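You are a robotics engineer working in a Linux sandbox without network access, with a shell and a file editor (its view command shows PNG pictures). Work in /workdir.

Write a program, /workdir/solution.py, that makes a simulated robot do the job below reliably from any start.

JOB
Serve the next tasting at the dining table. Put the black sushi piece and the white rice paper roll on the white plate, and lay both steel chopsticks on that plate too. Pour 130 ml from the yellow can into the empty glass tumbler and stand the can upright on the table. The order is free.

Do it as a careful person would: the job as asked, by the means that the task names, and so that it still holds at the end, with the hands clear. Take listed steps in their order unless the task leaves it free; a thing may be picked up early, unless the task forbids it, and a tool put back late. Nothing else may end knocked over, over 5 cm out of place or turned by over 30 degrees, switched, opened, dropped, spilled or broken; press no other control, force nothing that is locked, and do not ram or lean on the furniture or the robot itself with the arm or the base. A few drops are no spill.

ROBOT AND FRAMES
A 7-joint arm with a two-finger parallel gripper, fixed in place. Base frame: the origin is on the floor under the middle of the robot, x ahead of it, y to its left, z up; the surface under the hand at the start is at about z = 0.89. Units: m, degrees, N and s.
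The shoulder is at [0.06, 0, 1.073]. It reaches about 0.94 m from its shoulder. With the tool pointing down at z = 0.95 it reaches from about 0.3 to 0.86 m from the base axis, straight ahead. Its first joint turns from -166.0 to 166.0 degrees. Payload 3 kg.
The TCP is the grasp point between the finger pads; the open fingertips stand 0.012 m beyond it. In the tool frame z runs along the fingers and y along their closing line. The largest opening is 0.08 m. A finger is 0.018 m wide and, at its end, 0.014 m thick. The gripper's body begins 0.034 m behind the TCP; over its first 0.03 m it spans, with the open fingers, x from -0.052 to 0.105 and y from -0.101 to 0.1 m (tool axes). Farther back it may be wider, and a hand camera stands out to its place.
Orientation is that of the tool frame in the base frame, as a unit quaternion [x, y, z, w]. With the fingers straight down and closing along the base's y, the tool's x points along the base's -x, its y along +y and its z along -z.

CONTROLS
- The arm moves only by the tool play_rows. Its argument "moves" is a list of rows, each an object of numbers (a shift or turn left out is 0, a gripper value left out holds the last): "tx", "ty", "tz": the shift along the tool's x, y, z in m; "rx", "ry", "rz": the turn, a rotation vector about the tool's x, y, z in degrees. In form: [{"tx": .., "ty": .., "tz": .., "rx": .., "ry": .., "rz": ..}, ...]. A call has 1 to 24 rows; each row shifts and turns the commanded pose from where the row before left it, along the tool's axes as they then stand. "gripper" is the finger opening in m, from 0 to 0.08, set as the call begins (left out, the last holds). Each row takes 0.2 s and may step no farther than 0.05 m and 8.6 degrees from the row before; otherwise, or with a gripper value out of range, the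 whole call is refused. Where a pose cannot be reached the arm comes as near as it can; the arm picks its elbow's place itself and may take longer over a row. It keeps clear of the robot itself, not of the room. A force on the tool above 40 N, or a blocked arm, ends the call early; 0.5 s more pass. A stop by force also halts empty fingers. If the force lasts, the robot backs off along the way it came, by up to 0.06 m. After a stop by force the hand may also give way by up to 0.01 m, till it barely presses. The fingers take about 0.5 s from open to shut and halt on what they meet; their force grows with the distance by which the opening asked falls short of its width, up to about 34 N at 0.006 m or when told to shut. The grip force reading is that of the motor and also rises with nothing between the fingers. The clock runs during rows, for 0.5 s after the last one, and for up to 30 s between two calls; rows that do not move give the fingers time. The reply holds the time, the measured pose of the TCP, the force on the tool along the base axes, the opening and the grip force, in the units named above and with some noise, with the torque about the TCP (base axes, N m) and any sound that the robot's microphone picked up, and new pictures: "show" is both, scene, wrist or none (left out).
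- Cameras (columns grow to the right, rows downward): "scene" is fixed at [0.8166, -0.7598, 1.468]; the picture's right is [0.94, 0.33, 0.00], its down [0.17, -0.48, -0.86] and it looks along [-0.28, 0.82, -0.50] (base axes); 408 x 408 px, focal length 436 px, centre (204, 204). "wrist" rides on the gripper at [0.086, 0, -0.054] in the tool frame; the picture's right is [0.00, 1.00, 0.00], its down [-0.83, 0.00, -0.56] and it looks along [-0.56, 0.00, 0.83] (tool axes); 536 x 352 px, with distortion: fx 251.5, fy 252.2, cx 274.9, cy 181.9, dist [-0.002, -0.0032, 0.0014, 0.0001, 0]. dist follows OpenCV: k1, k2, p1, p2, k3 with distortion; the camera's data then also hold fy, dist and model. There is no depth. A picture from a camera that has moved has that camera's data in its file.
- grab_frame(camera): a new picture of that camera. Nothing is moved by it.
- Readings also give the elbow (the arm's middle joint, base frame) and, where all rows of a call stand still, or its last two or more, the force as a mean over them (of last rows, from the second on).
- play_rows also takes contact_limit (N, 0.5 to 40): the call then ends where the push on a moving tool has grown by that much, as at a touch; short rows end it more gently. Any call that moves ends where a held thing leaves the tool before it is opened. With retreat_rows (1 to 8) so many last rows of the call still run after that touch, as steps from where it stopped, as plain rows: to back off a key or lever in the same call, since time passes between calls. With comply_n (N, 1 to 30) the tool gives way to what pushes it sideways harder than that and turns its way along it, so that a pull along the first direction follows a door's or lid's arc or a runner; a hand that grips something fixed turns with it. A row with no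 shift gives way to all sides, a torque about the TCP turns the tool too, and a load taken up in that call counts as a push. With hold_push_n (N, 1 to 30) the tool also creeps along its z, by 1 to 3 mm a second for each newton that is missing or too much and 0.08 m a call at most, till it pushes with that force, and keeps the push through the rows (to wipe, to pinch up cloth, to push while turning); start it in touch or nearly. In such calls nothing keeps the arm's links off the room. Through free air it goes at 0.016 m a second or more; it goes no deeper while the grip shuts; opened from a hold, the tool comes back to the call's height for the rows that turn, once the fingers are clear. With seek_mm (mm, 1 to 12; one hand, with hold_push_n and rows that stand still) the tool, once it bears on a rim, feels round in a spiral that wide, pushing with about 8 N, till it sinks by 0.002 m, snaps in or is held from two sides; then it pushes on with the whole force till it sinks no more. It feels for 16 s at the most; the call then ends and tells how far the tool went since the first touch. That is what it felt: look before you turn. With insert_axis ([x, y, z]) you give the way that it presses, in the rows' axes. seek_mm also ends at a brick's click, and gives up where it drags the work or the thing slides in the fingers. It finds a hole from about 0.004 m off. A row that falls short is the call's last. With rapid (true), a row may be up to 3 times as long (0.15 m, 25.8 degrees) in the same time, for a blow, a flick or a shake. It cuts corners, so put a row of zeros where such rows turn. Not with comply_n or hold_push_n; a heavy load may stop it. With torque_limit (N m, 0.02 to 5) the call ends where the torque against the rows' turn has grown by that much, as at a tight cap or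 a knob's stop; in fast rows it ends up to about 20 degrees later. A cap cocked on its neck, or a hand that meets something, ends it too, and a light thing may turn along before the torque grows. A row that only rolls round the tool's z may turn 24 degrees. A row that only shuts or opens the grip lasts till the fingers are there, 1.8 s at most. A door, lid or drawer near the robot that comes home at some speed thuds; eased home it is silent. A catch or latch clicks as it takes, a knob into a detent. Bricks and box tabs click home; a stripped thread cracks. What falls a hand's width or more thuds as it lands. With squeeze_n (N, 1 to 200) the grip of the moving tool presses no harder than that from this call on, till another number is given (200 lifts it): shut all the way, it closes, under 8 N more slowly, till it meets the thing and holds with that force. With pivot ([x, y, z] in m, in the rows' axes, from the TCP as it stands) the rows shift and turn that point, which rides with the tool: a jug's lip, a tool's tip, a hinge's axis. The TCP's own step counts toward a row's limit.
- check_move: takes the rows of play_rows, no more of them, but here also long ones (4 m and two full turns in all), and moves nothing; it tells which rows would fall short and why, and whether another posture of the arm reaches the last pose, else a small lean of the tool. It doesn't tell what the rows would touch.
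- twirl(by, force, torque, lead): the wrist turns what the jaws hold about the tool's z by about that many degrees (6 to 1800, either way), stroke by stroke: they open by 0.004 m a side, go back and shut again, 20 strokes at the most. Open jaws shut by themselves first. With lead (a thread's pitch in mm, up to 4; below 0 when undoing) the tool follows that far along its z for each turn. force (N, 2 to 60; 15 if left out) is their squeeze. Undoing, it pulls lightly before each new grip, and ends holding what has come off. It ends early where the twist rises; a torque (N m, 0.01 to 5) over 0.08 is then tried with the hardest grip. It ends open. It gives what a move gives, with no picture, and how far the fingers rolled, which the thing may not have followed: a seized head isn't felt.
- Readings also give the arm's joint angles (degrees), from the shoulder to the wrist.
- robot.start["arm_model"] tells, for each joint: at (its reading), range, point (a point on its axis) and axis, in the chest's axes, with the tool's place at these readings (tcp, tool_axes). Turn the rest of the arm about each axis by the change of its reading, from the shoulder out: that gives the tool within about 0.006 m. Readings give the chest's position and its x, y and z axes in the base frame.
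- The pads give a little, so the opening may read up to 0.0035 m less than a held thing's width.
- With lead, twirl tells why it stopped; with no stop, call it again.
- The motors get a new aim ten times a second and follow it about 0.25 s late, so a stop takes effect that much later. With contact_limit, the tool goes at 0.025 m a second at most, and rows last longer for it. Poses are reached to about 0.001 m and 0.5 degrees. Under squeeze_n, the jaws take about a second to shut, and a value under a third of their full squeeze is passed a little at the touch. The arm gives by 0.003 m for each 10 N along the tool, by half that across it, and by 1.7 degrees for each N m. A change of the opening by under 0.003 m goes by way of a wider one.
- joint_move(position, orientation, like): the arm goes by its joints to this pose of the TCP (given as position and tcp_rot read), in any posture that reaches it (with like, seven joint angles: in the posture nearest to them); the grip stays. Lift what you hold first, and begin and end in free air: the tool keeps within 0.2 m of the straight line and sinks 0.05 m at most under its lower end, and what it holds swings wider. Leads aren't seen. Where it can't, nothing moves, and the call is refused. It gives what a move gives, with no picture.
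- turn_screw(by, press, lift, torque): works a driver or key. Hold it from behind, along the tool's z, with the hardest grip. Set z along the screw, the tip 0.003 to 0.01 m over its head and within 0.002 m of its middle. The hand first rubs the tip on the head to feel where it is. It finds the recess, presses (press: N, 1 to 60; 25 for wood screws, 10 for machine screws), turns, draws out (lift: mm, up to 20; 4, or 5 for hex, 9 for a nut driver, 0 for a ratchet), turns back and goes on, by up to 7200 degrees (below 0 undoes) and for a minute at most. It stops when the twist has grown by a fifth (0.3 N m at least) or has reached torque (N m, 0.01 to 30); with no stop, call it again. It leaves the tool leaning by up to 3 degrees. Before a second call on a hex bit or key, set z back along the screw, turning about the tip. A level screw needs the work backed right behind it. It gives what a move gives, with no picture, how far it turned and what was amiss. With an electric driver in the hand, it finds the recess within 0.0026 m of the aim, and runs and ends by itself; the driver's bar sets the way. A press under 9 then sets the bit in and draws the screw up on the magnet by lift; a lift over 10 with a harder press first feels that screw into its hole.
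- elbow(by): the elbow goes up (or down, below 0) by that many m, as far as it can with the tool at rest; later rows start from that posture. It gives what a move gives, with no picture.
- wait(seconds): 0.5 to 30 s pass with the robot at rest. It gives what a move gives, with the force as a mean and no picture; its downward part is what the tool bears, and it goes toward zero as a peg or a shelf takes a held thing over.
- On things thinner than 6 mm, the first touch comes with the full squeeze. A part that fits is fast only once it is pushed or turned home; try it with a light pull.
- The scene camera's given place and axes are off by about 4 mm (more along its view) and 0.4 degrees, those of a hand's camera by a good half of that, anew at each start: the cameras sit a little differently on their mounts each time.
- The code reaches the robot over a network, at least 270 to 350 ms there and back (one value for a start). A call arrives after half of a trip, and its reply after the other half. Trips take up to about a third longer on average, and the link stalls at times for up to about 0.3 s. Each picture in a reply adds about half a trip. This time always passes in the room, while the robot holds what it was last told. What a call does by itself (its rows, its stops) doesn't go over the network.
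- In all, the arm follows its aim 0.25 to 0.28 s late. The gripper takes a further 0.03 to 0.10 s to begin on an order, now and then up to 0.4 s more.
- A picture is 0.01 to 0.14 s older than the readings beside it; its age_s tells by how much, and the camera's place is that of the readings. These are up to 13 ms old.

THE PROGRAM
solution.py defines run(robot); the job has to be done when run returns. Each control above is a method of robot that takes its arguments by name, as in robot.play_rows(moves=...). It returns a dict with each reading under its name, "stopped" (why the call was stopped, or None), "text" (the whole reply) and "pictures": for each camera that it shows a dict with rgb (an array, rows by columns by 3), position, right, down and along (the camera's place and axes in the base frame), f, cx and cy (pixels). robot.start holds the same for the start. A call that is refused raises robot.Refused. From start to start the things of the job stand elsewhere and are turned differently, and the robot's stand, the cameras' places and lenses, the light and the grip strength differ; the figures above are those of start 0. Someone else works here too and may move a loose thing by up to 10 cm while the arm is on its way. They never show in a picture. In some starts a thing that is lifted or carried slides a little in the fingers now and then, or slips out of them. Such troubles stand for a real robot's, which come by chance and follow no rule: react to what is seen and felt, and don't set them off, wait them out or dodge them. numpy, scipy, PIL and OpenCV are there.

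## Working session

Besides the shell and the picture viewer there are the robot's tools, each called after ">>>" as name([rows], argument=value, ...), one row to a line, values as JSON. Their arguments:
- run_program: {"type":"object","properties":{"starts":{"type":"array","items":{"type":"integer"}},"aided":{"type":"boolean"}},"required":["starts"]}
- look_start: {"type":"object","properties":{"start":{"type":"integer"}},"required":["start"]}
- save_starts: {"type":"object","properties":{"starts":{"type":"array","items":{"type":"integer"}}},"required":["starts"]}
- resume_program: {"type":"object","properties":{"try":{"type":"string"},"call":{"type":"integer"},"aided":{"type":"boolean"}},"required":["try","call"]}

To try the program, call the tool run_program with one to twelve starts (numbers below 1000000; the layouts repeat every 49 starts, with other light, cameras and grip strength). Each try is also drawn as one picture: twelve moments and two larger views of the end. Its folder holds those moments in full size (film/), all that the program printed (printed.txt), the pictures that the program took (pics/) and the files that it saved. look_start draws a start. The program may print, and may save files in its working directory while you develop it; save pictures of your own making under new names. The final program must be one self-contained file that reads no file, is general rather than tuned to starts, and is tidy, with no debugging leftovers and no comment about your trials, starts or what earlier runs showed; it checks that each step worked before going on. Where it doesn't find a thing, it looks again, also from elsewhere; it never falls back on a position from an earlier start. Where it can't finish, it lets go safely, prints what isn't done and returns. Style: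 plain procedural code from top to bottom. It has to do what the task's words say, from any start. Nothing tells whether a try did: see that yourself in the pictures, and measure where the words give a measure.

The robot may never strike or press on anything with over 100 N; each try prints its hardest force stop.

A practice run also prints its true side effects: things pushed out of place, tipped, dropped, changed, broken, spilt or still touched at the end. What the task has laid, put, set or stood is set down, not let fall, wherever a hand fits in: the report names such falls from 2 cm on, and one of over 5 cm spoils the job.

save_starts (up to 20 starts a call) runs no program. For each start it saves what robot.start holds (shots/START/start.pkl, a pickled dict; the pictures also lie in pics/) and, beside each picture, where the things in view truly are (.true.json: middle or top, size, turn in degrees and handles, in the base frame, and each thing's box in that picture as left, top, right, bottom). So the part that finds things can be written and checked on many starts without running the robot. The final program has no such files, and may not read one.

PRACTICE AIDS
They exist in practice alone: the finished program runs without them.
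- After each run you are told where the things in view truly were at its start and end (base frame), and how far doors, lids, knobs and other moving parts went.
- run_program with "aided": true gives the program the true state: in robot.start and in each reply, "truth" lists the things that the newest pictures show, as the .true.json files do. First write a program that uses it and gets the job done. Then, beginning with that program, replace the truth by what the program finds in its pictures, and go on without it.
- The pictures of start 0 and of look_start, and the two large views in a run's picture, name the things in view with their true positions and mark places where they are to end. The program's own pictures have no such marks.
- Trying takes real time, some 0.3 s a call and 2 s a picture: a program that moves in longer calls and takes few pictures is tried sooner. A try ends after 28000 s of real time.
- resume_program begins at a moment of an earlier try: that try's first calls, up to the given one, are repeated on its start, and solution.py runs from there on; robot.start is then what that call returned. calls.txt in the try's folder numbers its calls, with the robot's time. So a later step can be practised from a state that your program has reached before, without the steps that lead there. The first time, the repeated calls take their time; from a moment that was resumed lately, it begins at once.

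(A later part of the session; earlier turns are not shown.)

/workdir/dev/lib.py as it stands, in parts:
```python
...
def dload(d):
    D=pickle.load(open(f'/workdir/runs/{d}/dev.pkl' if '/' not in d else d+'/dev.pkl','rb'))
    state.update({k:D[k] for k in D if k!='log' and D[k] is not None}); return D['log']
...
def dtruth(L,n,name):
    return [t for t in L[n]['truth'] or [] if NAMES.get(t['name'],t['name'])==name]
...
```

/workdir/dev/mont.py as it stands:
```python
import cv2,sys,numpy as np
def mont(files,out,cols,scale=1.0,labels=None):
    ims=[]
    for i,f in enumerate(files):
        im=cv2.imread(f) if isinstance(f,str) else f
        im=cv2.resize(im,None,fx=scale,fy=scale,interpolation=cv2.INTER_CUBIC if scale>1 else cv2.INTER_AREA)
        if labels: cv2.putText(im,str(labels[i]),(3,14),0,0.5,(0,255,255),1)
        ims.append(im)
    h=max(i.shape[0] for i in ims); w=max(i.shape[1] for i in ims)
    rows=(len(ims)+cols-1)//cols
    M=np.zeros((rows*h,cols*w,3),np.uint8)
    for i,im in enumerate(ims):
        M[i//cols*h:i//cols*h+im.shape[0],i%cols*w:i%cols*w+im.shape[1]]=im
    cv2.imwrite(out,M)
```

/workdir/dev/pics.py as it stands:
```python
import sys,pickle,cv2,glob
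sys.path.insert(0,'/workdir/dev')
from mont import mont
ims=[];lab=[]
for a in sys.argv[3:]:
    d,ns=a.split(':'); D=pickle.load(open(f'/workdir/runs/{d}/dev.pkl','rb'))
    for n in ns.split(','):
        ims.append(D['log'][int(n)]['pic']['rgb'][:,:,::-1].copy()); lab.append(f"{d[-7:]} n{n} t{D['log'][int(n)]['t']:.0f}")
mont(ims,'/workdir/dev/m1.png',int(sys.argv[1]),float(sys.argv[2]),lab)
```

```bash
cd /workdir; grep -v "see_plate\|locate plate" runs/013_start14/log.txt | sed -n '8,200p' | cut -c1-150 | grep -v "REFUSED" | awk '$1<850' | grep -v "see_sushi\|see_roll\|see_tumb\|\[1v"
```

```text
  72.8 choose_layout -> 379.6330412583676 [0.3297 0.2737 1.1157] 0.0801 
  80.7    see_chopstick [2v n14] chopstick [ 0.5724 -0.1434] yaw 107 sc 0.81
  80.7 locate chopstick 1 -> chopstick 1 [ 0.5724 -0.1434] yaw 107 sc 0.81 [ 0.6159 -0.222   1.1192] 0.0801 
  80.7 serving_grasps 108 ([0.578, -0.163, 0.905], 80, -56, 0.59)
  93.5 is_unmoved chopstick 1 [ 0.5724 -0.1434] yaw 107 sc 0.81 -> True [ 0.5801 -0.1742  0.9704] 0.0801 
 112.7 lower_to_touch 0.9033805266351489 0.02 2 -> None [ 0.5792 -0.1612  0.9038] 0.0301 
 120.6 STOP play_rows stopped in row 5: the held thing left the tool; the commanded pose is now the measured one
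 122.5 TROUBLE in follow the chopstick slipped out of the fingers [ 0.5795 -0.1618  0.9225] 0.0002
 141.7    see_chopstick [2v n19] chopstick [ 0.5759 -0.1464] yaw 107 sc 0.81
 141.7 locate chopstick 1 -> chopstick 1 [ 0.5759 -0.1464] yaw 107 sc 0.81 [ 0.6435 -0.231   1.1197] 0.08 
 141.7 serving_grasps 108 ([0.582, -0.166, 0.905], 80, -56, 0.59)
 153.9 is_unmoved chopstick 1 [ 0.5759 -0.1464] yaw 107 sc 0.81 -> True [ 0.5851 -0.1766  0.9692] 0.08 
 172.6 lower_to_touch 0.9033805266351489 0.02 2 -> None [ 0.5819 -0.1654  0.9037] 0.0299 
 179.5 pick chopstick 1 [ 0.5759 -0.1464] yaw 107 sc 0.81 <108> -> None [ 0.5817 -0.1654  0.9212] 0.0032 26.0
 184.8 STOP play_rows stopped in row 14: the held thing left the tool; the commanded pose is now the measured one
 186.8 TROUBLE in follow the chopstick slipped out of the fingers [0.543  0.0244 0.9299] 0.0
 204.8    see_chopstick [2v n24] chopstick [ 0.5636 -0.053 ] yaw 119 sc 0.75
 229.8    see_chopstick [2v n26] chopstick [ 0.5622 -0.0545] yaw 119 sc 0.79
 229.8 locate chopstick 1 -> chopstick 1 [ 0.5622 -0.0545] yaw 119 sc 0.79 [0.4873 0.0027 1.12  ] 0.0795 
 229.8 serving_grasps 108 ([0.553, -0.037, 0.905], 80, 123, 0.59)
 241.5 is_unmoved chopstick 1 [ 0.5622 -0.0545] yaw 119 sc 0.79 -> True [ 0.5476 -0.028   0.9696] 0.0795 
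 259.8 lower_to_touch 0.9033805266351489 0.02 2 -> None [ 0.5525 -0.0366  0.9039] 0.031 
 266.7 pick chopstick 1 [ 0.5622 -0.0545] yaw 119 sc 0.79 <108> -> None [ 0.5531 -0.0356  0.9221] 0.0037 26.0
 275.8 carry <2> -> 0 [0.2378 0.2691 0.9434] 0.0037 
 275.8 is_unmoved plate [0.2377 0.2091] yaw 0 sc 0.74 -> True [0.2378 0.2691 0.9434] 0.0037 
 282.3 lower_to_touch 0.9238000000000001 0.016 1.5 -> None [0.238  0.2696 0.9242] 0.0037 
 297.0    see_chopstick [2v n30] chopstick [0.2175 0.2643] yaw 22 sc 0.60
 297.0 locate chopstick 1 -> chopstick 1 [0.2175 0.2643] yaw 22 sc 0.60 [0.1963 0.3519 1.1198] 0.0797 
 297.0 serve chopstick 1 -> None [0.1963 0.3519 1.1198] 0.0797 
 316.1    see_chopstick [2v n34] chopstick [0.5219 0.1254] yaw 119 sc 0.81
 316.1 locate chopstick 2 -> chopstick 2 [0.5219 0.1254] yaw 119 sc 0.81 [0.5879 0.1921 1.1199] 0.0797 
 316.1 serving_grasps 102 ([0.56, 0.055, 0.905], 80, -67, 1.2)
 328.3 is_unmoved chopstick 2 [0.5219 0.1254] yaw 119 sc 0.81 -> True [0.5661 0.0453 0.9683] 0.0797 
 347.0 lower_to_touch 0.9033805266351489 0.02 2 -> None [0.5609 0.0549 0.9037] 0.0302 
 353.7 pick chopstick 2 [0.5219 0.1254] yaw 119 sc 0.81 <102> -> None [0.5607 0.0549 0.9223] 0.0019 25.7
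 358.9 STOP play_rows stopped in row 13: the held thing left the tool; the commanded pose is now the measured one
 360.7 TROUBLE in follow the chopstick slipped out of the fingers [0.4006 0.2281 0.9506] 0.0
 384.2    see_chopstick [2v n41] chopstick [0.4082 0.2341] yaw 165 sc 0.48
 405.8    see_chopstick [2v n43] chopstick [0.4067 0.233 ] yaw 165 sc 0.55
 405.8 locate chopstick 2 -> chopstick 2 [0.4067 0.233 ] yaw 165 sc 0.55 [0.3848 0.1433 1.12  ] 0.0802 
 405.8 serving_grasps 86 ([0.33, 0.254, 0.906], 70, 121, 2.09)
 420.9 is_unmoved chopstick 2 [0.4067 0.233 ] yaw 165 sc 0.55 -> True [0.3084 0.2602 0.9667] 0.0802 
 438.7 lower_to_touch 0.904354492739362 0.02 2 -> None [0.3296 0.255  0.9045] 0.0301 
 445.7 pick chopstick 2 [0.4067 0.233 ] yaw 165 sc 0.55 <86> -> None [0.3293 0.2543 0.9235] 0.0035 26.5
 455.8 carry <2> -> 0 [0.2747 0.2714 0.9464] 0.0035 
 455.8 is_unmoved plate [0.2089 0.2134] yaw 0 sc 0.73 -> True [0.2747 0.2714 0.9464] 0.0035 
 462.2 lower_to_touch 0.9258000000000001 0.016 1.5 -> None [0.2741 0.2706 0.9285] 0.0036 
 476.1    see_chopstick [2v n47] chopstick [0.2658 0.2677] yaw 20 sc 0.57
 501.1    see_chopstick [2v n49] chopstick [0.2642 0.2674] yaw 20 sc 0.56
 501.1 locate chopstick 2 -> chopstick 2 [0.2642 0.2674] yaw 20 sc 0.56 [0.1735 0.2821 1.1202] 0.0801 
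 501.1 serve chopstick 2 -> None [0.1735 0.2821 1.1202] 0.0801 
 521.0 locate sushi -> sushi [0.6555 0.1856] yaw 100 sc 1.22 [0.5811 0.1863 1.1235] 0.0801 
 521.0 serving_grasps 48 ([0.656, 0.186, 0.962], 70, -97, 0.82)
 532.4 is_unmoved sushi [0.6555 0.1856] yaw 100 sc 1.22 -> True [0.6599 0.1636 1.0243] 0.0801 
 548.1 pick sushi [0.6555 0.1856] yaw 100 sc 1.22 <48> -> None [0.6561 0.1858 0.9788] 0.0202 5.7
 555.3 carry <2> -> 0 [0.2594 0.2087 0.9448] 0.0202 
 555.3 is_unmoved plate [0.2059 0.214 ] yaw 0 sc 0.73 -> True [0.2594 0.2087 0.9448] 0.0202 
 563.1 lower_to_touch 0.9147000000000002 0.016 1.5 -> None [0.259  0.2078 0.9133] 0.0199 
 577.4 locate sushi -> sushi [0.2607 0.203 ] yaw 20 sc 1.29 [0.2584 0.2872 1.1239] 0.0801 
 577.4 serve sushi -> None [0.2584 0.2872 1.1239] 0.0801 
 596.6 locate roll -> roll [0.7586 0.309 ] yaw 35 sc 1.25 [0.7127 0.366  1.1231] 0.0801 
 596.6 serving_grasps 31 ([0.759, 0.309, 0.97], 65, 191, 2.43)
 605.2 is_unmoved roll [0.7586 0.309 ] yaw 35 sc 1.25 -> True [0.7365 0.2933 1.0285] 0.0801 
 621.1 pick roll [0.7586 0.309 ] yaw 35 sc 1.25 <31> -> None [0.7583 0.3091 0.988 ] 0.0457 3.9
 634.2 carry <2> -> 0 [0.1944 0.1794 0.9758] 0.0457 
 634.2 is_unmoved plate [0.2107 0.21  ] yaw 0 sc 0.73 -> True [0.1944 0.1794 0.9758] 0.0457 
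 643.1 lower_to_touch 0.9231999999999999 0.016 1.5 -> None [0.1934 0.1794 0.9219] 0.0457 
 657.9 locate roll -> roll [0.1928 0.1803] yaw 25 sc 0.95 [0.2023 0.2549 1.123 ] 0.0796 
 657.9 serve roll -> None [0.2023 0.2549 1.123 ] 0.0796 
 668.2 locate tumbler -> tumbler [0.0568 0.3711] yaw 0 sc 0.73 [0.1231 0.4381 1.1151] 0.0796 
 668.2 possible_pours -> <95> [0.1231 0.4381 1.1151] 0.0796 
 678.6    see_can [2v n69] can [0.5485 0.6614] yaw 0 sc 0.47
 678.6 locate can -> can [0.5485 0.6614] yaw 0 sc 0.47 open 204 [0.4383 0.6735 1.1105] 0.0796 
 678.6 can_grasps 62 ([0.546, 0.658, 0.988], 45, 180, 3.5)
 685.3 is_unmoved can [0.5485 0.6614] yaw 0 sc 0.47 open 204 -> True [0.5187 0.6224 1.0337] 0.0796 
 698.7 pick can [0.5485 0.6614] yaw 0 sc 0.47 open 204 <62> -> None [0.5462 0.6592 1.0057] 0.0641 24.9
 698.7    slide n72 0 [0. 0. 0.] [-24.  -0.  29.] true tilt 0 0.0641
 712.8 carry <171> -> 0 [0.3112 0.5672 1.0061] 0.0641 
 712.8    slide n73 2 [0. 0. 0.] [-24.  -0.  30.] true tilt 1 0.0641
 722.7 lower_to_touch 0.9880000000000001 0.026 1.5 -> None [0.3112 0.5681 0.9886] 0.0637 
 731.8 stand_can <95> -> None [0.2899 0.5237 1.1004] 0.08 
 739.8 locate tumbler -> tumbler [0.0571 0.371 ] yaw 0 sc 0.73 [0.1034 0.4533 1.1153] 0.08 
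 739.8 possible_pours -> <95> [0.1034 0.4533 1.1153] 0.08 
 749.1    see_can [2v n77] can [0.3139 0.5727] yaw 0 sc 0.42
 749.1 locate can -> can [0.3139 0.5727] yaw 0 sc 0.42 open 216 [0.2264 0.6405 1.1103] 0.08 
 749.1 can_grasps 82 ([0.318, 0.572, 0.988], 45, -75, -0.16)
 757.0 is_unmoved can [0.3139 0.5727] yaw 0 sc 0.42 open 216 -> True [0.3625 0.5652 1.0331] 0.08 
 770.2 pick can [0.3139 0.5727] yaw 0 sc 0.42 open 216 <82> -> None [0.3176 0.5718 1.0065] 0.0646 24.6
 775.0 STOP play_rows stopped in row 10: the held thing left the tool; the commanded pose is now the measured one
 776.9 TROUBLE in follow the can slipped out of the fingers [0.2045 0.5381 1.0093] 0.0
 786.7 locate tumbler -> tumbler [0.0575 0.371 ] yaw 0 sc 0.67 [0.1489 0.347  1.1159] 0.0796 
 786.7 possible_pours -> <95> [0.1489 0.347  1.1159] 0.0796 
 794.7    see_can [2v n83] can [0.1546 0.5022] yaw 0 sc 0.10
 822.7    see_can [9v n92] can [0.4352 0.8285] yaw 0 sc 0.10
 834.0    see_can [2v n94] can [0.4347 0.8181] yaw 0 sc 0.07
 834.0    see_can [9v n94] can [0.1659 0.4994] yaw 0 sc 0.09
 843.2    see_can [2v n96] can [0.1537 0.4962] yaw 0 sc 0.10
 843.2    see_can [9v n96] can [0.2122 0.583 ] yaw 0 sc 0.09
```

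```bash
cd /workdir; python dev/pics.py 3 0.85 013_start14:79,82,83,40,41,46,47,64,1; cat > dev/t_b.py <<'E'
exec(open('/workdir/dev/lib.py').read())
L=dload('013_start14')
for n in (82,83): print(dtruth(L,n,'can'))
for n in (14,19,24,26,30,34,41,47,64): print(n,[(t['centre'],t['yaw'],t['tilt']) for t in dtruth(L,n,'chopstick')],[t['centre'] for t in dtruth(L,n,'plate')])
E
python dev/t_b.py
```

```text
[{'name': 'sparkling water can', 'centre': [0.202, 0.547, 0.922], 'size': [0.066, 0.064, 0.12], 'yaw': 109.0, 'tilt': 90, 'foot_top_z': [0.879, 0.965]}]
[{'name': 'sparkling water can', 'centre': [0.202, 0.547, 0.922], 'size': [0.066, 0.064, 0.12], 'yaw': 109.0, 'tilt': 90, 'foot_top_z': [0.879, 0.965]}]
14 [([0.521, 0.125, 0.893], -61.0, 0), ([0.572, -0.144, 0.893], -73.0, 0)] [[0.238, 0.209, 0.9]]
19 [([0.521, 0.125, 0.893], -61.0, 0), ([0.575, -0.146, 0.893], -73.0, 0)] [[0.238, 0.209, 0.9]]
24 [([0.521, 0.125, 0.893], -61.0, 0), ([0.563, -0.055, 0.893], -61.0, 0)] [[0.238, 0.209, 0.9]]
26 [([0.521, 0.125, 0.893], -61.0, 0), ([0.563, -0.055, 0.893], -61.0, 0)] [[0.238, 0.209, 0.9]]
30 [([0.521, 0.125, 0.893], -61.0, 0), ([0.219, 0.263, 0.913], -160.0, 0)] [[0.238, 0.209, 0.9]]
34 [([0.521, 0.125, 0.893], -61.0, 0), ([0.219, 0.263, 0.913], -160.0, 0)] [[0.238, 0.209, 0.9]]
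41 [([0.346, 0.25, 0.893], -16.0, 0), ([0.17, 0.255, 0.913], -137.0, 0)] [[0.209, 0.214, 0.9]]
47 [([0.257, 0.264, 0.91], -159.0, 6), ([0.163, 0.253, 0.913], -134.0, 0)] [[0.206, 0.215, 0.9]]
64 [([0.261, 0.258, 0.91], -160.0, 6), ([0.169, 0.252, 0.913], -136.0, 0)] [[0.21, 0.21, 0.9]]
```

View /workdir/dev/m1.png

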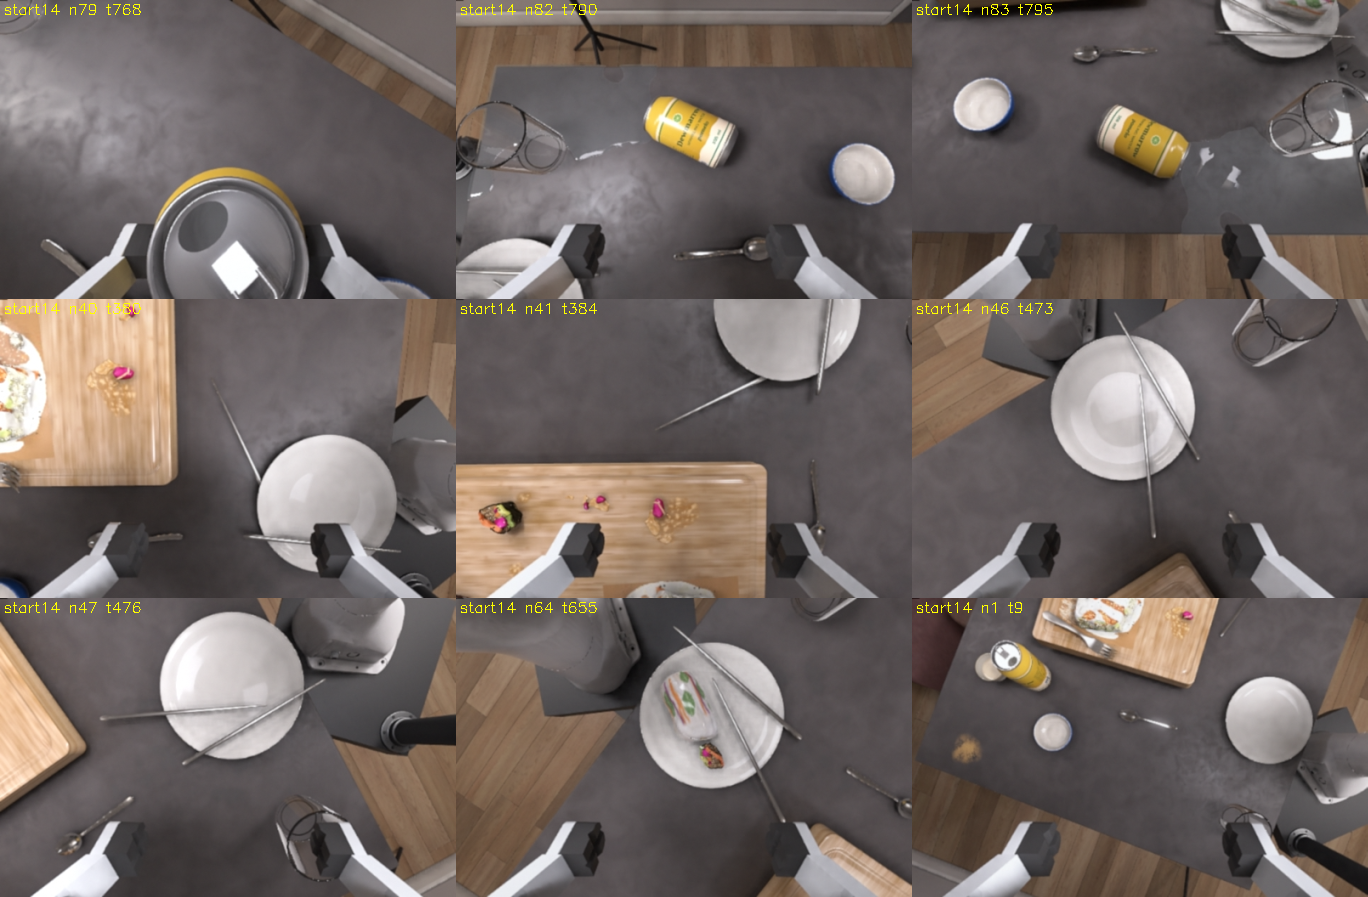

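```bash
cd /workdir; for d in runs/012* runs/013*; do echo "== ${d:5}: $(grep -h "locate chop\|serving_grasps\|pick chop\|TROUBLE.*chop\|lower_to_touch 0.90" $d/log.txt | python3 -c "
import sys,re,math
out=[];last=None
for l in sys.stdin:
    if 'locate chop' in l: last=[float(x) for x in re.search(r'\[(.*?)\]',l).group(1).split()]; on=1
    elif 'serving_grasps' in l and last:
        m=re.search(r'\(\[(.*?)\], (\d+), (-?\d+), (.*?)\)',l); p=[float(x) for x in m.group(1).split(',')]
        if p[2]<0.93 : out.append(f'| p{m.group(2)} s{1000*math.dist(p[:2],last):.0f}')
    elif 'lower_to' in l: out.append('z'+re.search(r'\[(.*?)\]',l).group(1).split()[2][2:])
    elif 'pick chop' in l: out.append('w'+l.split()[-2][3:])
    elif 'TROUBLE' in l: out.append('DROP' if 'slipped' in l else 'MISS' if 'hold' in l else 'X')
print(' '.join(out))")"; done; grep -n "locate chop\|serving_g\|pick chop\|TROUBLE\|carry" runs/013_start7/log.txt | head -30 | cut -c1-140
```

```text
== 012_start0: | p90 s0 z9024 w206] | p90 s0 z9025 w212]
== 012_start2: | p90 s0 z9024 w217] | p90 s0 z9023 w213]
== 013_start1: | p90 s1 z9025 w034 | p90 s0 z9024 w035
== 013_start14: | p80 s20 z9038 DROP | p80 s21 z9037 w032 DROP | p80 s20 z9039 w037 | p80 s80 z9037 w019 DROP | p70 s80 z9045 w035 | p70 s20 w04
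== 013_start19: | p90 s1 z9024 w033 | p70 s80 z9046 w042
== 013_start22: | p90 s0 z9026 w035 | p90 s0 z9021 w033
== 013_start3: | p90 s1 z9023 w034 | p90 s0 z9025 w033
== 013_start32: | p90 s1 z9025 w031 | p90 s0 X | p90 s0 z9024 w032
== 013_start4: | p90 s0 z9025 w031 | p90 s0 z9024 w033
== 013_start5: | p90 s0 z9025 w034 | p90 s0 z9023 w037
== 013_start6: | p90 s0 z9023 w032 | p90 s1 z9022 MISS | p90 s0 z9025 w035
== 013_start7: | p90 s40 z9024 w041 | p90 s40 z9025 w036 DROP | p90 s41 z9022 w029 DROP | p90 s40 z9023 w027 DROP | p90 s40 z9024 w04
== 013_start8: | p90 s0 z9023 w033 | p90 s1 z9024 w031
== 013_start9: | p90 s0 z9022 w034 | p55 s0 z905 w03 X X | p55 s20 z9053 w035
14:  81.0 locate chopstick 1 -> chopstick 1 [ 0.5423 -0.084 ] yaw 1 sc 0.74 [ 0.5963 -0.1604  1.1194] 0.0801 
15:  81.0 serving_grasps 99 ([0.582, -0.083, 0.904], 90, 190, 0.35)
20: 119.4 pick chopstick 1 [ 0.5423 -0.084 ] yaw 1 sc 0.74 <99> -> None [ 0.5823 -0.0828  0.9208] 0.0041 31.8
21: 126.3 carry <2> -> 0 [0.3472 0.2083 0.9435] 0.0041 
27: 150.4 locate chopstick 1 -> chopstick 1 [0.3169 0.1837] yaw 40 sc 0.59 [0.3545 0.266  1.121 ] 0.0799 
32: 172.1 locate chopstick 2 -> chopstick 2 [ 0.7773 -0.1351] yaw 124 sc 0.77 [ 0.793  -0.0416  1.1196] 0.0799 
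33: 172.1 serving_grasps 84 ([0.8, -0.168, 0.904], 90, 137, 0.29)
38: 207.6 pick chopstick 2 [ 0.7773 -0.1351] yaw 124 sc 0.77 <84> -> None [ 0.7995 -0.1677  0.9211] 0.0036 31.7
40: 213.9 TROUBLE in follow the chopstick slipped out of the fingers [ 0.6624 -0.1273  0.9226] 0.0001
47: 256.8 locate chopstick 2 -> chopstick 2 [ 0.721  -0.1215] yaw 124 sc 0.80 [ 0.6805 -0.2067  1.1204] 0.0796 
48: 256.8 serving_grasps 100 ([0.698, -0.088, 0.904], 90, -48, 0.29)
53: 292.5 pick chopstick 2 [ 0.721  -0.1215] yaw 124 sc 0.80 <100> -> None [ 0.698  -0.0887  0.9206] 0.0029 32.3
55: 298.9 TROUBLE in follow the chopstick slipped out of the fingers [ 0.6458 -0.0275  1.0206] 0.0001
62: 339.6 locate chopstick 2 -> chopstick 2 [ 0.6958 -0.0903] yaw 139 sc 0.83 [ 0.6381 -0.1605  1.1196] 0.0793 
63: 339.6 serving_grasps 100 ([0.666, -0.064, 0.904], 90, -35, 0.29)
68: 375.4 pick chopstick 2 [ 0.6958 -0.0903] yaw 139 sc 0.83 <100> -> None [ 0.6653 -0.0635  0.9211] 0.0027 31.9
69: 377.6 TROUBLE in follow the chopstick slipped out of the fingers [ 0.6656 -0.0634  0.9529] 0.0
71: 380.5 TROUBLE in follow a move was stopped: stopped in row 1: the held thing left the tool; the commanded pose is now the measured one [
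78: 421.4 locate chopstick 2 -> chopstick 2 [ 0.6908 -0.0886] yaw 140 sc 0.82 [ 0.6529 -0.174   1.1201] 0.0802 
79: 421.4 serving_grasps 100 ([0.722, -0.114, 0.904], 90, 150, 0.29)
84: 460.3 pick chopstick 2 [ 0.6908 -0.0886] yaw 140 sc 0.82 <100> -> None [ 0.7215 -0.1141  0.9207] 0.004 32.3
85: 468.9 carry <2> -> 0 [0.365  0.1924 0.9462] 0.004 
91: 492.9 locate chopstick 2 -> chopstick 2 [0.3336 0.1643] yaw 40 sc 0.59 [0.3769 0.2445 1.1197] 0.0799 
97: 512.6 serving_grasps 50 ([0.655, 0.187, 0.962], 90, -107, 0.0)
102: 547.3 carry <2> -> 0 [0.4052 0.1546 0.946 ] 0.0212 
114: 586.8 serving_grasps 103 ([0.749, 0.302, 0.97], 80, 11, 1.99)
119: 624.5 carry <2> -> 0 [0.358  0.1097 0.9727] 0.0472 
137: 697.0 carry <7> <7> -> 0 [0.1928 0.2983 1.0967] 0.0642 
```

```bash
cd /workdir; ls; wc -l src/*.py dev/*.py; cat dev/build.sh; cat src/p1_head.py src/p2_*.py
```

```text
__pycache__
dev
pics
runs
shots
solution.py
src
start0
  154 src/p1_head.py
  163 src/p2_arm.py
  319 src/p3_vision.py
  117 src/p4_find.py
  182 src/p5_plan.py
  298 src/p6_steps.py
   38 dev/base.py
   25 dev/collect.py
    7 dev/ed.py
   41 dev/kin.py
   56 dev/lib.py
   14 dev/mont.py
   37 dev/mot.py
    9 dev/pics.py
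   48 dev/shim.py
    7 dev/showlog.py
   31 dev/stats.py
   21 dev/t1.py
    7 dev/t_a.py
    4 dev/t_b.py
   14 dev/t_cal.py
   16 dev/t_close.py
   15 dev/t_false.py
   14 dev/t_hold.py
   12 dev/t_lid.py
   17 dev/t_map.py
   19 dev/t_plan.py
   10 dev/t_slide.py
   14 dev/t_su.py
   11 dev/t_sv.py
   19 dev/t_y.py
   20 dev/tab.py
 1759 total
cd /workdir; cat src/p[0-9]*.py > solution.py; [ "$1" = final ] || cat dev/shim.py >> solution.py; python -m py_compile solution.py; wc -l solution.py
"""Serves a tasting: two chopsticks, the sushi piece and the rice paper roll go onto the plate,
and 130 ml go from the can into the tumbler.

Things are found with the wrist camera, set down by touch, and the drink is measured by weight.
Lengths are in m, angles in degrees, places in the base frame. A pose is a pair (place, axes).
"""
import itertools

import cv2
import numpy as np
from scipy.ndimage import maximum_filter1d
from scipy.optimize import least_squares
from scipy.spatial.transform import Rotation

UP = np.array([0.0, 0.0, 1.0])
TABLE, BOARD, PLATE_FLOOR, PLATE_RIM, TUMBLER_RIM, CAN_TOP = 0.89, 0.945, 0.898, 0.91, 0.982, 1.01
CLUTTER_TOP, FOOD_TOP, BOX_TOP = 0.925, 0.992, 1.04
FREE_AIR = 1.1
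NEARBY, EVERYWHERE = 0.14, 0.95

# Outlines from above: half length, half width, corner radius.
OUTLINE = {
    'table': (0.7, 0.4125, 0.01), 'board': (0.231, 0.18, 0.015), 'plate': (0.099, 0.099, 0.099),
    'tumbler': (0.0385, 0.0385, 0.0385), 'can': (0.033, 0.033, 0.033), 'lid': (0.028, 0.028, 0.028),
    'chopstick': (0.115, 0.002, 0.002), 'sushi': (0.02, 0.013, 0.012), 'roll': (0.047, 0.022, 0.018),
}
HEIGHT = {'plate': 0.02, 'tumbler': 0.092, 'can': 0.12, 'chopstick': 0.005, 'sushi': 0.031, 'roll': 0.047}

# The least score at which a close look counts as having found a thing.
SURE = {'plate': 0.35, 'tumbler': 0.4, 'can': 0.25, 'chopstick': 0.5, 'sushi': 0.7, 'roll': 0.75}

# Opening on the way in, squeeze (N), and the least and greatest width of a good hold.
GRIP = {
    'chopstick': (0.03, 30, 0.001, 0.009), 'sushi': (0.056, 4, 0.012, 0.045),
    'roll': (0.064, 6, 0.03, 0.058), 'can': (0.08, 24, 0.052, 0.072),
}

# Places on the plate, along and across the way the chopsticks lie, in the order of serving.
SLOTS = {'chopstick 1': (0, 0.057), 'chopstick 2': (0, 0.032), 'sushi': (0.05, -0.022), 'roll': (-0.027, -0.023)}

PORTION = 130.0  # ml
NEWTON_PER_ML = 0.00981
DRY_TILT = 63  # up to this tilt nothing leaves the can
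ML_PER_DEGREE = 8.5  # what leaves it for each further degree
CAN_PITCH = 45
CAN_HOLD = (0.004, 0.022)  # the can is held this far short of its axis and below its top
CAMERA = np.array([0.086, 0.0, -0.054])  # in the tool frame

state = {}  # the robot, its last reply, the pictures of the table and the thing in the hand
known = {}  # where each thing was last seen


class Trouble(Exception):
    """A step did not work."""


# ---------------------------------------------------------------- geometry

def direction(angle):
    a = np.radians(angle)
    return np.stack([np.cos(a), np.sin(a), 0 * a], -1)


def spin(angle, axis=UP):
    return Rotation.from_rotvec(np.radians(angle) * axis).as_matrix()


def wrap(angle):
    return (angle + 180) % 360 - 180


def at_height(p, z):
    return np.array([p[0], p[1], z])


def apart(a, b):
    return np.linalg.norm((a - b)[..., :2], axis=-1)


def bearing(p):
    """Direction of a place as seen from the arm's first axis."""
    d = p - state['axis']
    return np.degrees(np.arctan2(d[..., 1], d[..., 0]))


def reach(p):
    return apart(p, state['axis'])


def polar(angle, radius, z):
    return at_height(state['axis'] + radius * direction(angle), z)


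def tool_axes(azimuth, pitch):
    """Fingers pointing toward azimuth and by pitch below the level, with the camera on top."""
    u, b = direction(azimuth), np.radians(pitch)
    x, z = np.sin(b) * u + np.cos(b) * UP, np.cos(b) * u - np.sin(b) * UP
    return np.stack([x, np.cross(z, x), z], -1)


def azimuth_of(axes):
    return np.degrees(np.arctan2(axes[0, 1], -axes[1, 1]))


def heading(p, axes):
    """The tool's turn about the vertical against its bearing, counted as the last joint runs."""
    twist = np.degrees(np.arctan2(-axes[..., 1, 0] - axes[..., 0, 1], axes[..., 1, 1] - axes[..., 0, 0]))
    return wrap(twist - bearing(p) - 42) + 42


def outside(name, along, across):
    """Distance from the outline of a thing, below 0 within it."""
    length, width, corner = OUTLINE[name]
    a, b = abs(along) - length + corner, abs(across) - width + corner
    return np.hypot(np.maximum(a, 0), np.maximum(b, 0)) + np.minimum(np.maximum(a, b), 0) - corner


def distance_to(thing, points):
    d = points - thing['at']
    return outside(thing['name'], d @ direction(thing['yaw']), d @ direction(thing['yaw'] + 90))


def level_grid(centre, half, step, z):
    ticks = step * np.arange(-round(half / step), round(half / step) + 1)
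    x, y = np.meshgrid(centre[0] + ticks, centre[1] + ticks)
    return np.stack([x, y, z + 0 * x], -1)


def block(x, y, z):
    """Points that fill a box with these ranges."""
    ticks = [np.linspace(lo, hi, 1 + int(np.ceil((hi - lo) / 0.014))) for lo, hi in (x, y, z)]
    return np.stack(np.meshgrid(*ticks), -1).reshape(-1, 3)


def finger_points(opening):
    """The two fingers in the tool frame."""
    sections = ((0.012, 0, 0.014), (-0.008, 0, 0.016), (-0.034, 0.005, 0.027))
    one = np.array([(x, opening / 2 + y, z) for x in (-0.009, 0.009) for z, *sides in sections for y in sides])
    return [one, one * [1, -1, 1]]


def body_points(thing):
    """Points that fill a thing where it stands."""
    length, width, _ = OUTLINE[thing['name']]
    points = block((-length, length), (-width, width), (0, HEIGHT[thing['name']]))
    points = points[outside(thing['name'], points[:, 0], points[:, 1]) < 0.003]
    return points @ spin(thing['yaw']).T + at_height(thing['at'], thing['foot'])


# Palm, camera, the box across from it and the wrist, in the tool frame.
HAND = np.concatenate([
    block((-0.022, 0.022), (-0.101, 0.101), (-0.09, -0.034)), block((0.07, 0.11), (-0.018, 0.018), (-0.08, -0.04)),
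    block((-0.052, -0.025), (-0.02, 0.02), (-0.075, -0.036)), block((-0.06, 0.06), (-0.06, 0.06), (-0.24, -0.115))[::3],
])


# ---------------------------------------------------------------- the arm

def learn_arm(start):
    model, chest, frame = start['arm_model'], np.array(start['chest position']), np.array(start['chest axes'])
    axis = np.array(model['axis']) @ frame
    state['arm'] = dict(
        at=np.radians(model['at']), range=np.radians(model['range']), point=np.array(model['point']) @ frame + chest,
        axis=axis / np.linalg.norm(axis, axis=1, keepdims=True), tcp=model['tcp'] @ frame + chest,
        tool=Rotation.from_matrix((np.array(model['tool_axes']) @ frame).T).as_matrix())
    state['axis'] = at_height(state['arm']['point'][0], 0)


def forward(joints):
    """Places, axes and Jacobians of the tool for rows of joint angles in radians."""
    arm = state['arm']
    turn, shift, axes, points = np.tile(np.eye(3), (len(joints), 1, 1)), 0, [], []
    for axis, point, angle in zip(arm['axis'], arm['point'], (joints - arm['at']).T):
        axes.append(turn @ axis)
        points.append(turn @ point + shift)
        turn = turn @ Rotation.from_rotvec(np.outer(angle, axis)).as_matrix()
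        shift = points[-1] - turn @ point
    tcp, axes, points = turn @ arm['tcp'] + shift, np.stack(axes, 1), np.stack(points, 1)
    return tcp, turn @ arm['tool'], np.concatenate([np.cross(axes, tcp[:, None] - points), 0.3 * axes], 2).swapaxes(1, 2)


def solve(poses, joints=None):
    """Joint angles for each pose, and the room in degrees that they leave: below 0 for a pose out of reach."""
    places, axes = (np.array(part) for part in zip(*poses))
    low, high = state['arm']['range'].T
    if joints is None:
        joints = np.tile(np.radians([0, 10, 0, 110, 0, 65, 0]), (len(places), 1))
        joints[:, 0], joints[:, 6] = np.radians(bearing(places)), -np.radians(heading(places, axes))
    for settling in np.arange(30) >= 24:
        tcp, tool, jacobian = forward(joints)
        miss = np.c_[places - tcp, 0.3 * Rotation.from_matrix(axes @ tool.swapaxes(1, 2)).as_rotvec()]
        ease = -0.25 * ((2 * joints - low - high) / (high - low)) ** 5 - 0.05 * joints * (np.arange(7) == 2)
        ease = (ease * ~settling)[..., None]
        damped = jacobian @ jacobian.swapaxes(1, 2) + 1e-4 * np.eye(6)
        step = (ease + jacobian.swapaxes(1, 2) @ np.linalg.solve(damped, miss[..., None] - jacobian @ ease))[..., 0]
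        joints = np.clip(joints + step / np.maximum(1, abs(step).max(1, keepdims=True) / 0.3), low, high)
    room = np.minimum(joints - low, high - joints).min(1)
    room = np.degrees(np.minimum(room, joints[:, 3] - np.radians(27)))
    return joints, np.where(np.linalg.norm(miss, axis=1) < 0.002, room, -90)


def solve_paths(paths):
    """For paths of equal length: the joint angles at their ends and the least room on the way."""
    joints, least = None, np.inf
    for poses in zip(*paths):
        joints, room = solve(poses, joints)
        least = np.minimum(least, room)
    return joints, least


def call(control, **arguments):
    try:
        reply = getattr(state['robot'], control)(**arguments)
    except state['robot'].Refused as refusal:
        raise Trouble(f'{control} was refused: {refusal}')
    if 'position' in reply:
        state['reply'] = reply
    return reply


def pose():
    return np.array(state['reply']['position']), Rotation.from_quat(state['reply']['tcp_rot']).as_matrix()


def rows_along(path, step, turn):
    """Rows that lead from the present pose through the poses of a path."""
    rows = []
    for (p0, axes0), (p1, axes1) in zip([pose(), *path], path):
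        rotation = Rotation.from_matrix(axes0.T @ axes1).as_rotvec(degrees=True)
        count = max(1, int(np.ceil(max(np.linalg.norm(p1 - p0) / step, np.linalg.norm(rotation) / turn))))
        for i in range(count):
            shift = (axes0 @ spin(i / count, rotation)).T @ (p1 - p0)
            rows.append(dict(zip(('tx', 'ty', 'tz', 'rx', 'ry', 'rz'), (np.r_[shift, rotation] / count).tolist())))
    return rows


def can_follow(path):
    some = [path[i] for i in np.unique(np.linspace(0, len(path) - 1, 24).round().astype(int))]
    return 'would fall short' not in call('check_move', moves=rows_along(some, np.inf, np.inf))


def check_hold():
    """Raises if the thing that was in the hand is gone; it is then sought below where that happened."""
    held = state['held']
    if held and state['reply']['gripper_width'] < GRIP[held['name']][2]:
        known[held['key']]['at'] = at_height(pose()[0], held['at'][2])
        state['held'] = None
        raise Trouble(f"the {held['name']} slipped out of the fingers")


def follow(path, step=0.025, **options):
    """Moves along a path. Tells whether a touch ended the move, which only a move with contact_limit may do."""
    rows = rows_along(path, step, 6.0) + [{}]
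    for first in range(0, len(rows), 24):
        stopped = call('play_rows', moves=rows[first:first + 24], **options)['stopped']
        if stopped and 'force' not in stopped:
            call('play_rows', moves=[{}] * 5)
        check_hold()
        if stopped and 'contact_limit' in options and 'force' in stopped:
            return True
        if stopped:
            raise Trouble(f'a move was stopped: {stopped}')
    (p, axes), (goal, goal_axes) = pose(), path[-1]
    if np.linalg.norm(p - goal) > 0.012 or Rotation.from_matrix(axes.T @ goal_axes).magnitude() > np.radians(3):
        raise Trouble('a move fell short')
    return False


def set_fingers(opening, **options):
    call('play_rows', moves=[{}], gripper=float(np.clip(opening, 0, 0.08)), **options)
    return call('play_rows', moves=[{}] * 2)['gripper_width']


def above(p, axes):
    """The pose in free air over a low one; far out it is drawn in, to stay within reach."""
    rise = max(0, FREE_AIR - p[2])
    return polar(bearing(p), reach(p) - 0.35 * rise * (reach(p) > 0.68), p[2] + rise), axes


def rise():
    p, axes = pose()
    if p[2] < FREE_AIR - 0.015:
        back = p - 0.04 * axes[:, 2]
        follow([(back, axes), above(back, axes)])


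def jump(goal, joints):
    """Takes the empty hand through free air to a pose; tells whether it got there."""
    rise()
    try:
        call('joint_move', position=goal[0].tolist(), orientation=Rotation.from_matrix(goal[1]).as_quat().tolist(),
             like=np.degrees(joints).tolist())
    except Trouble:
        return False
    return np.linalg.norm(pose()[0] - goal[0]) < 0.01


def lower_to_touch(z, margin, force):
    """Lowers the hand until it feels the support that is expected with the hand at height z."""
    p, axes = pose()
    follow([(at_height(p, min(p[2], z + margin)), axes)], 0.004, contact_limit=force + 1)
    for _ in range(4):
        before = pose()[0][2]
        if not follow([(at_height(p, z - 0.012), axes)], 0.001, contact_limit=force):
            raise Trouble('nothing was felt below the hand')
        if pose()[0][2] < z + 0.004 or pose()[0][2] > before - 0.002:
            break
    if pose()[0][2] > z + margin + 0.005:
        raise Trouble('something is in the way below the hand')


def weigh(seconds):
    """Mean upward force on the hand."""
    count = int(np.ceil(seconds / 30))
    force = np.mean([call('wait', seconds=seconds / count)['mean force'][2] for _ in range(count)])
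    check_hold()
    return force
```

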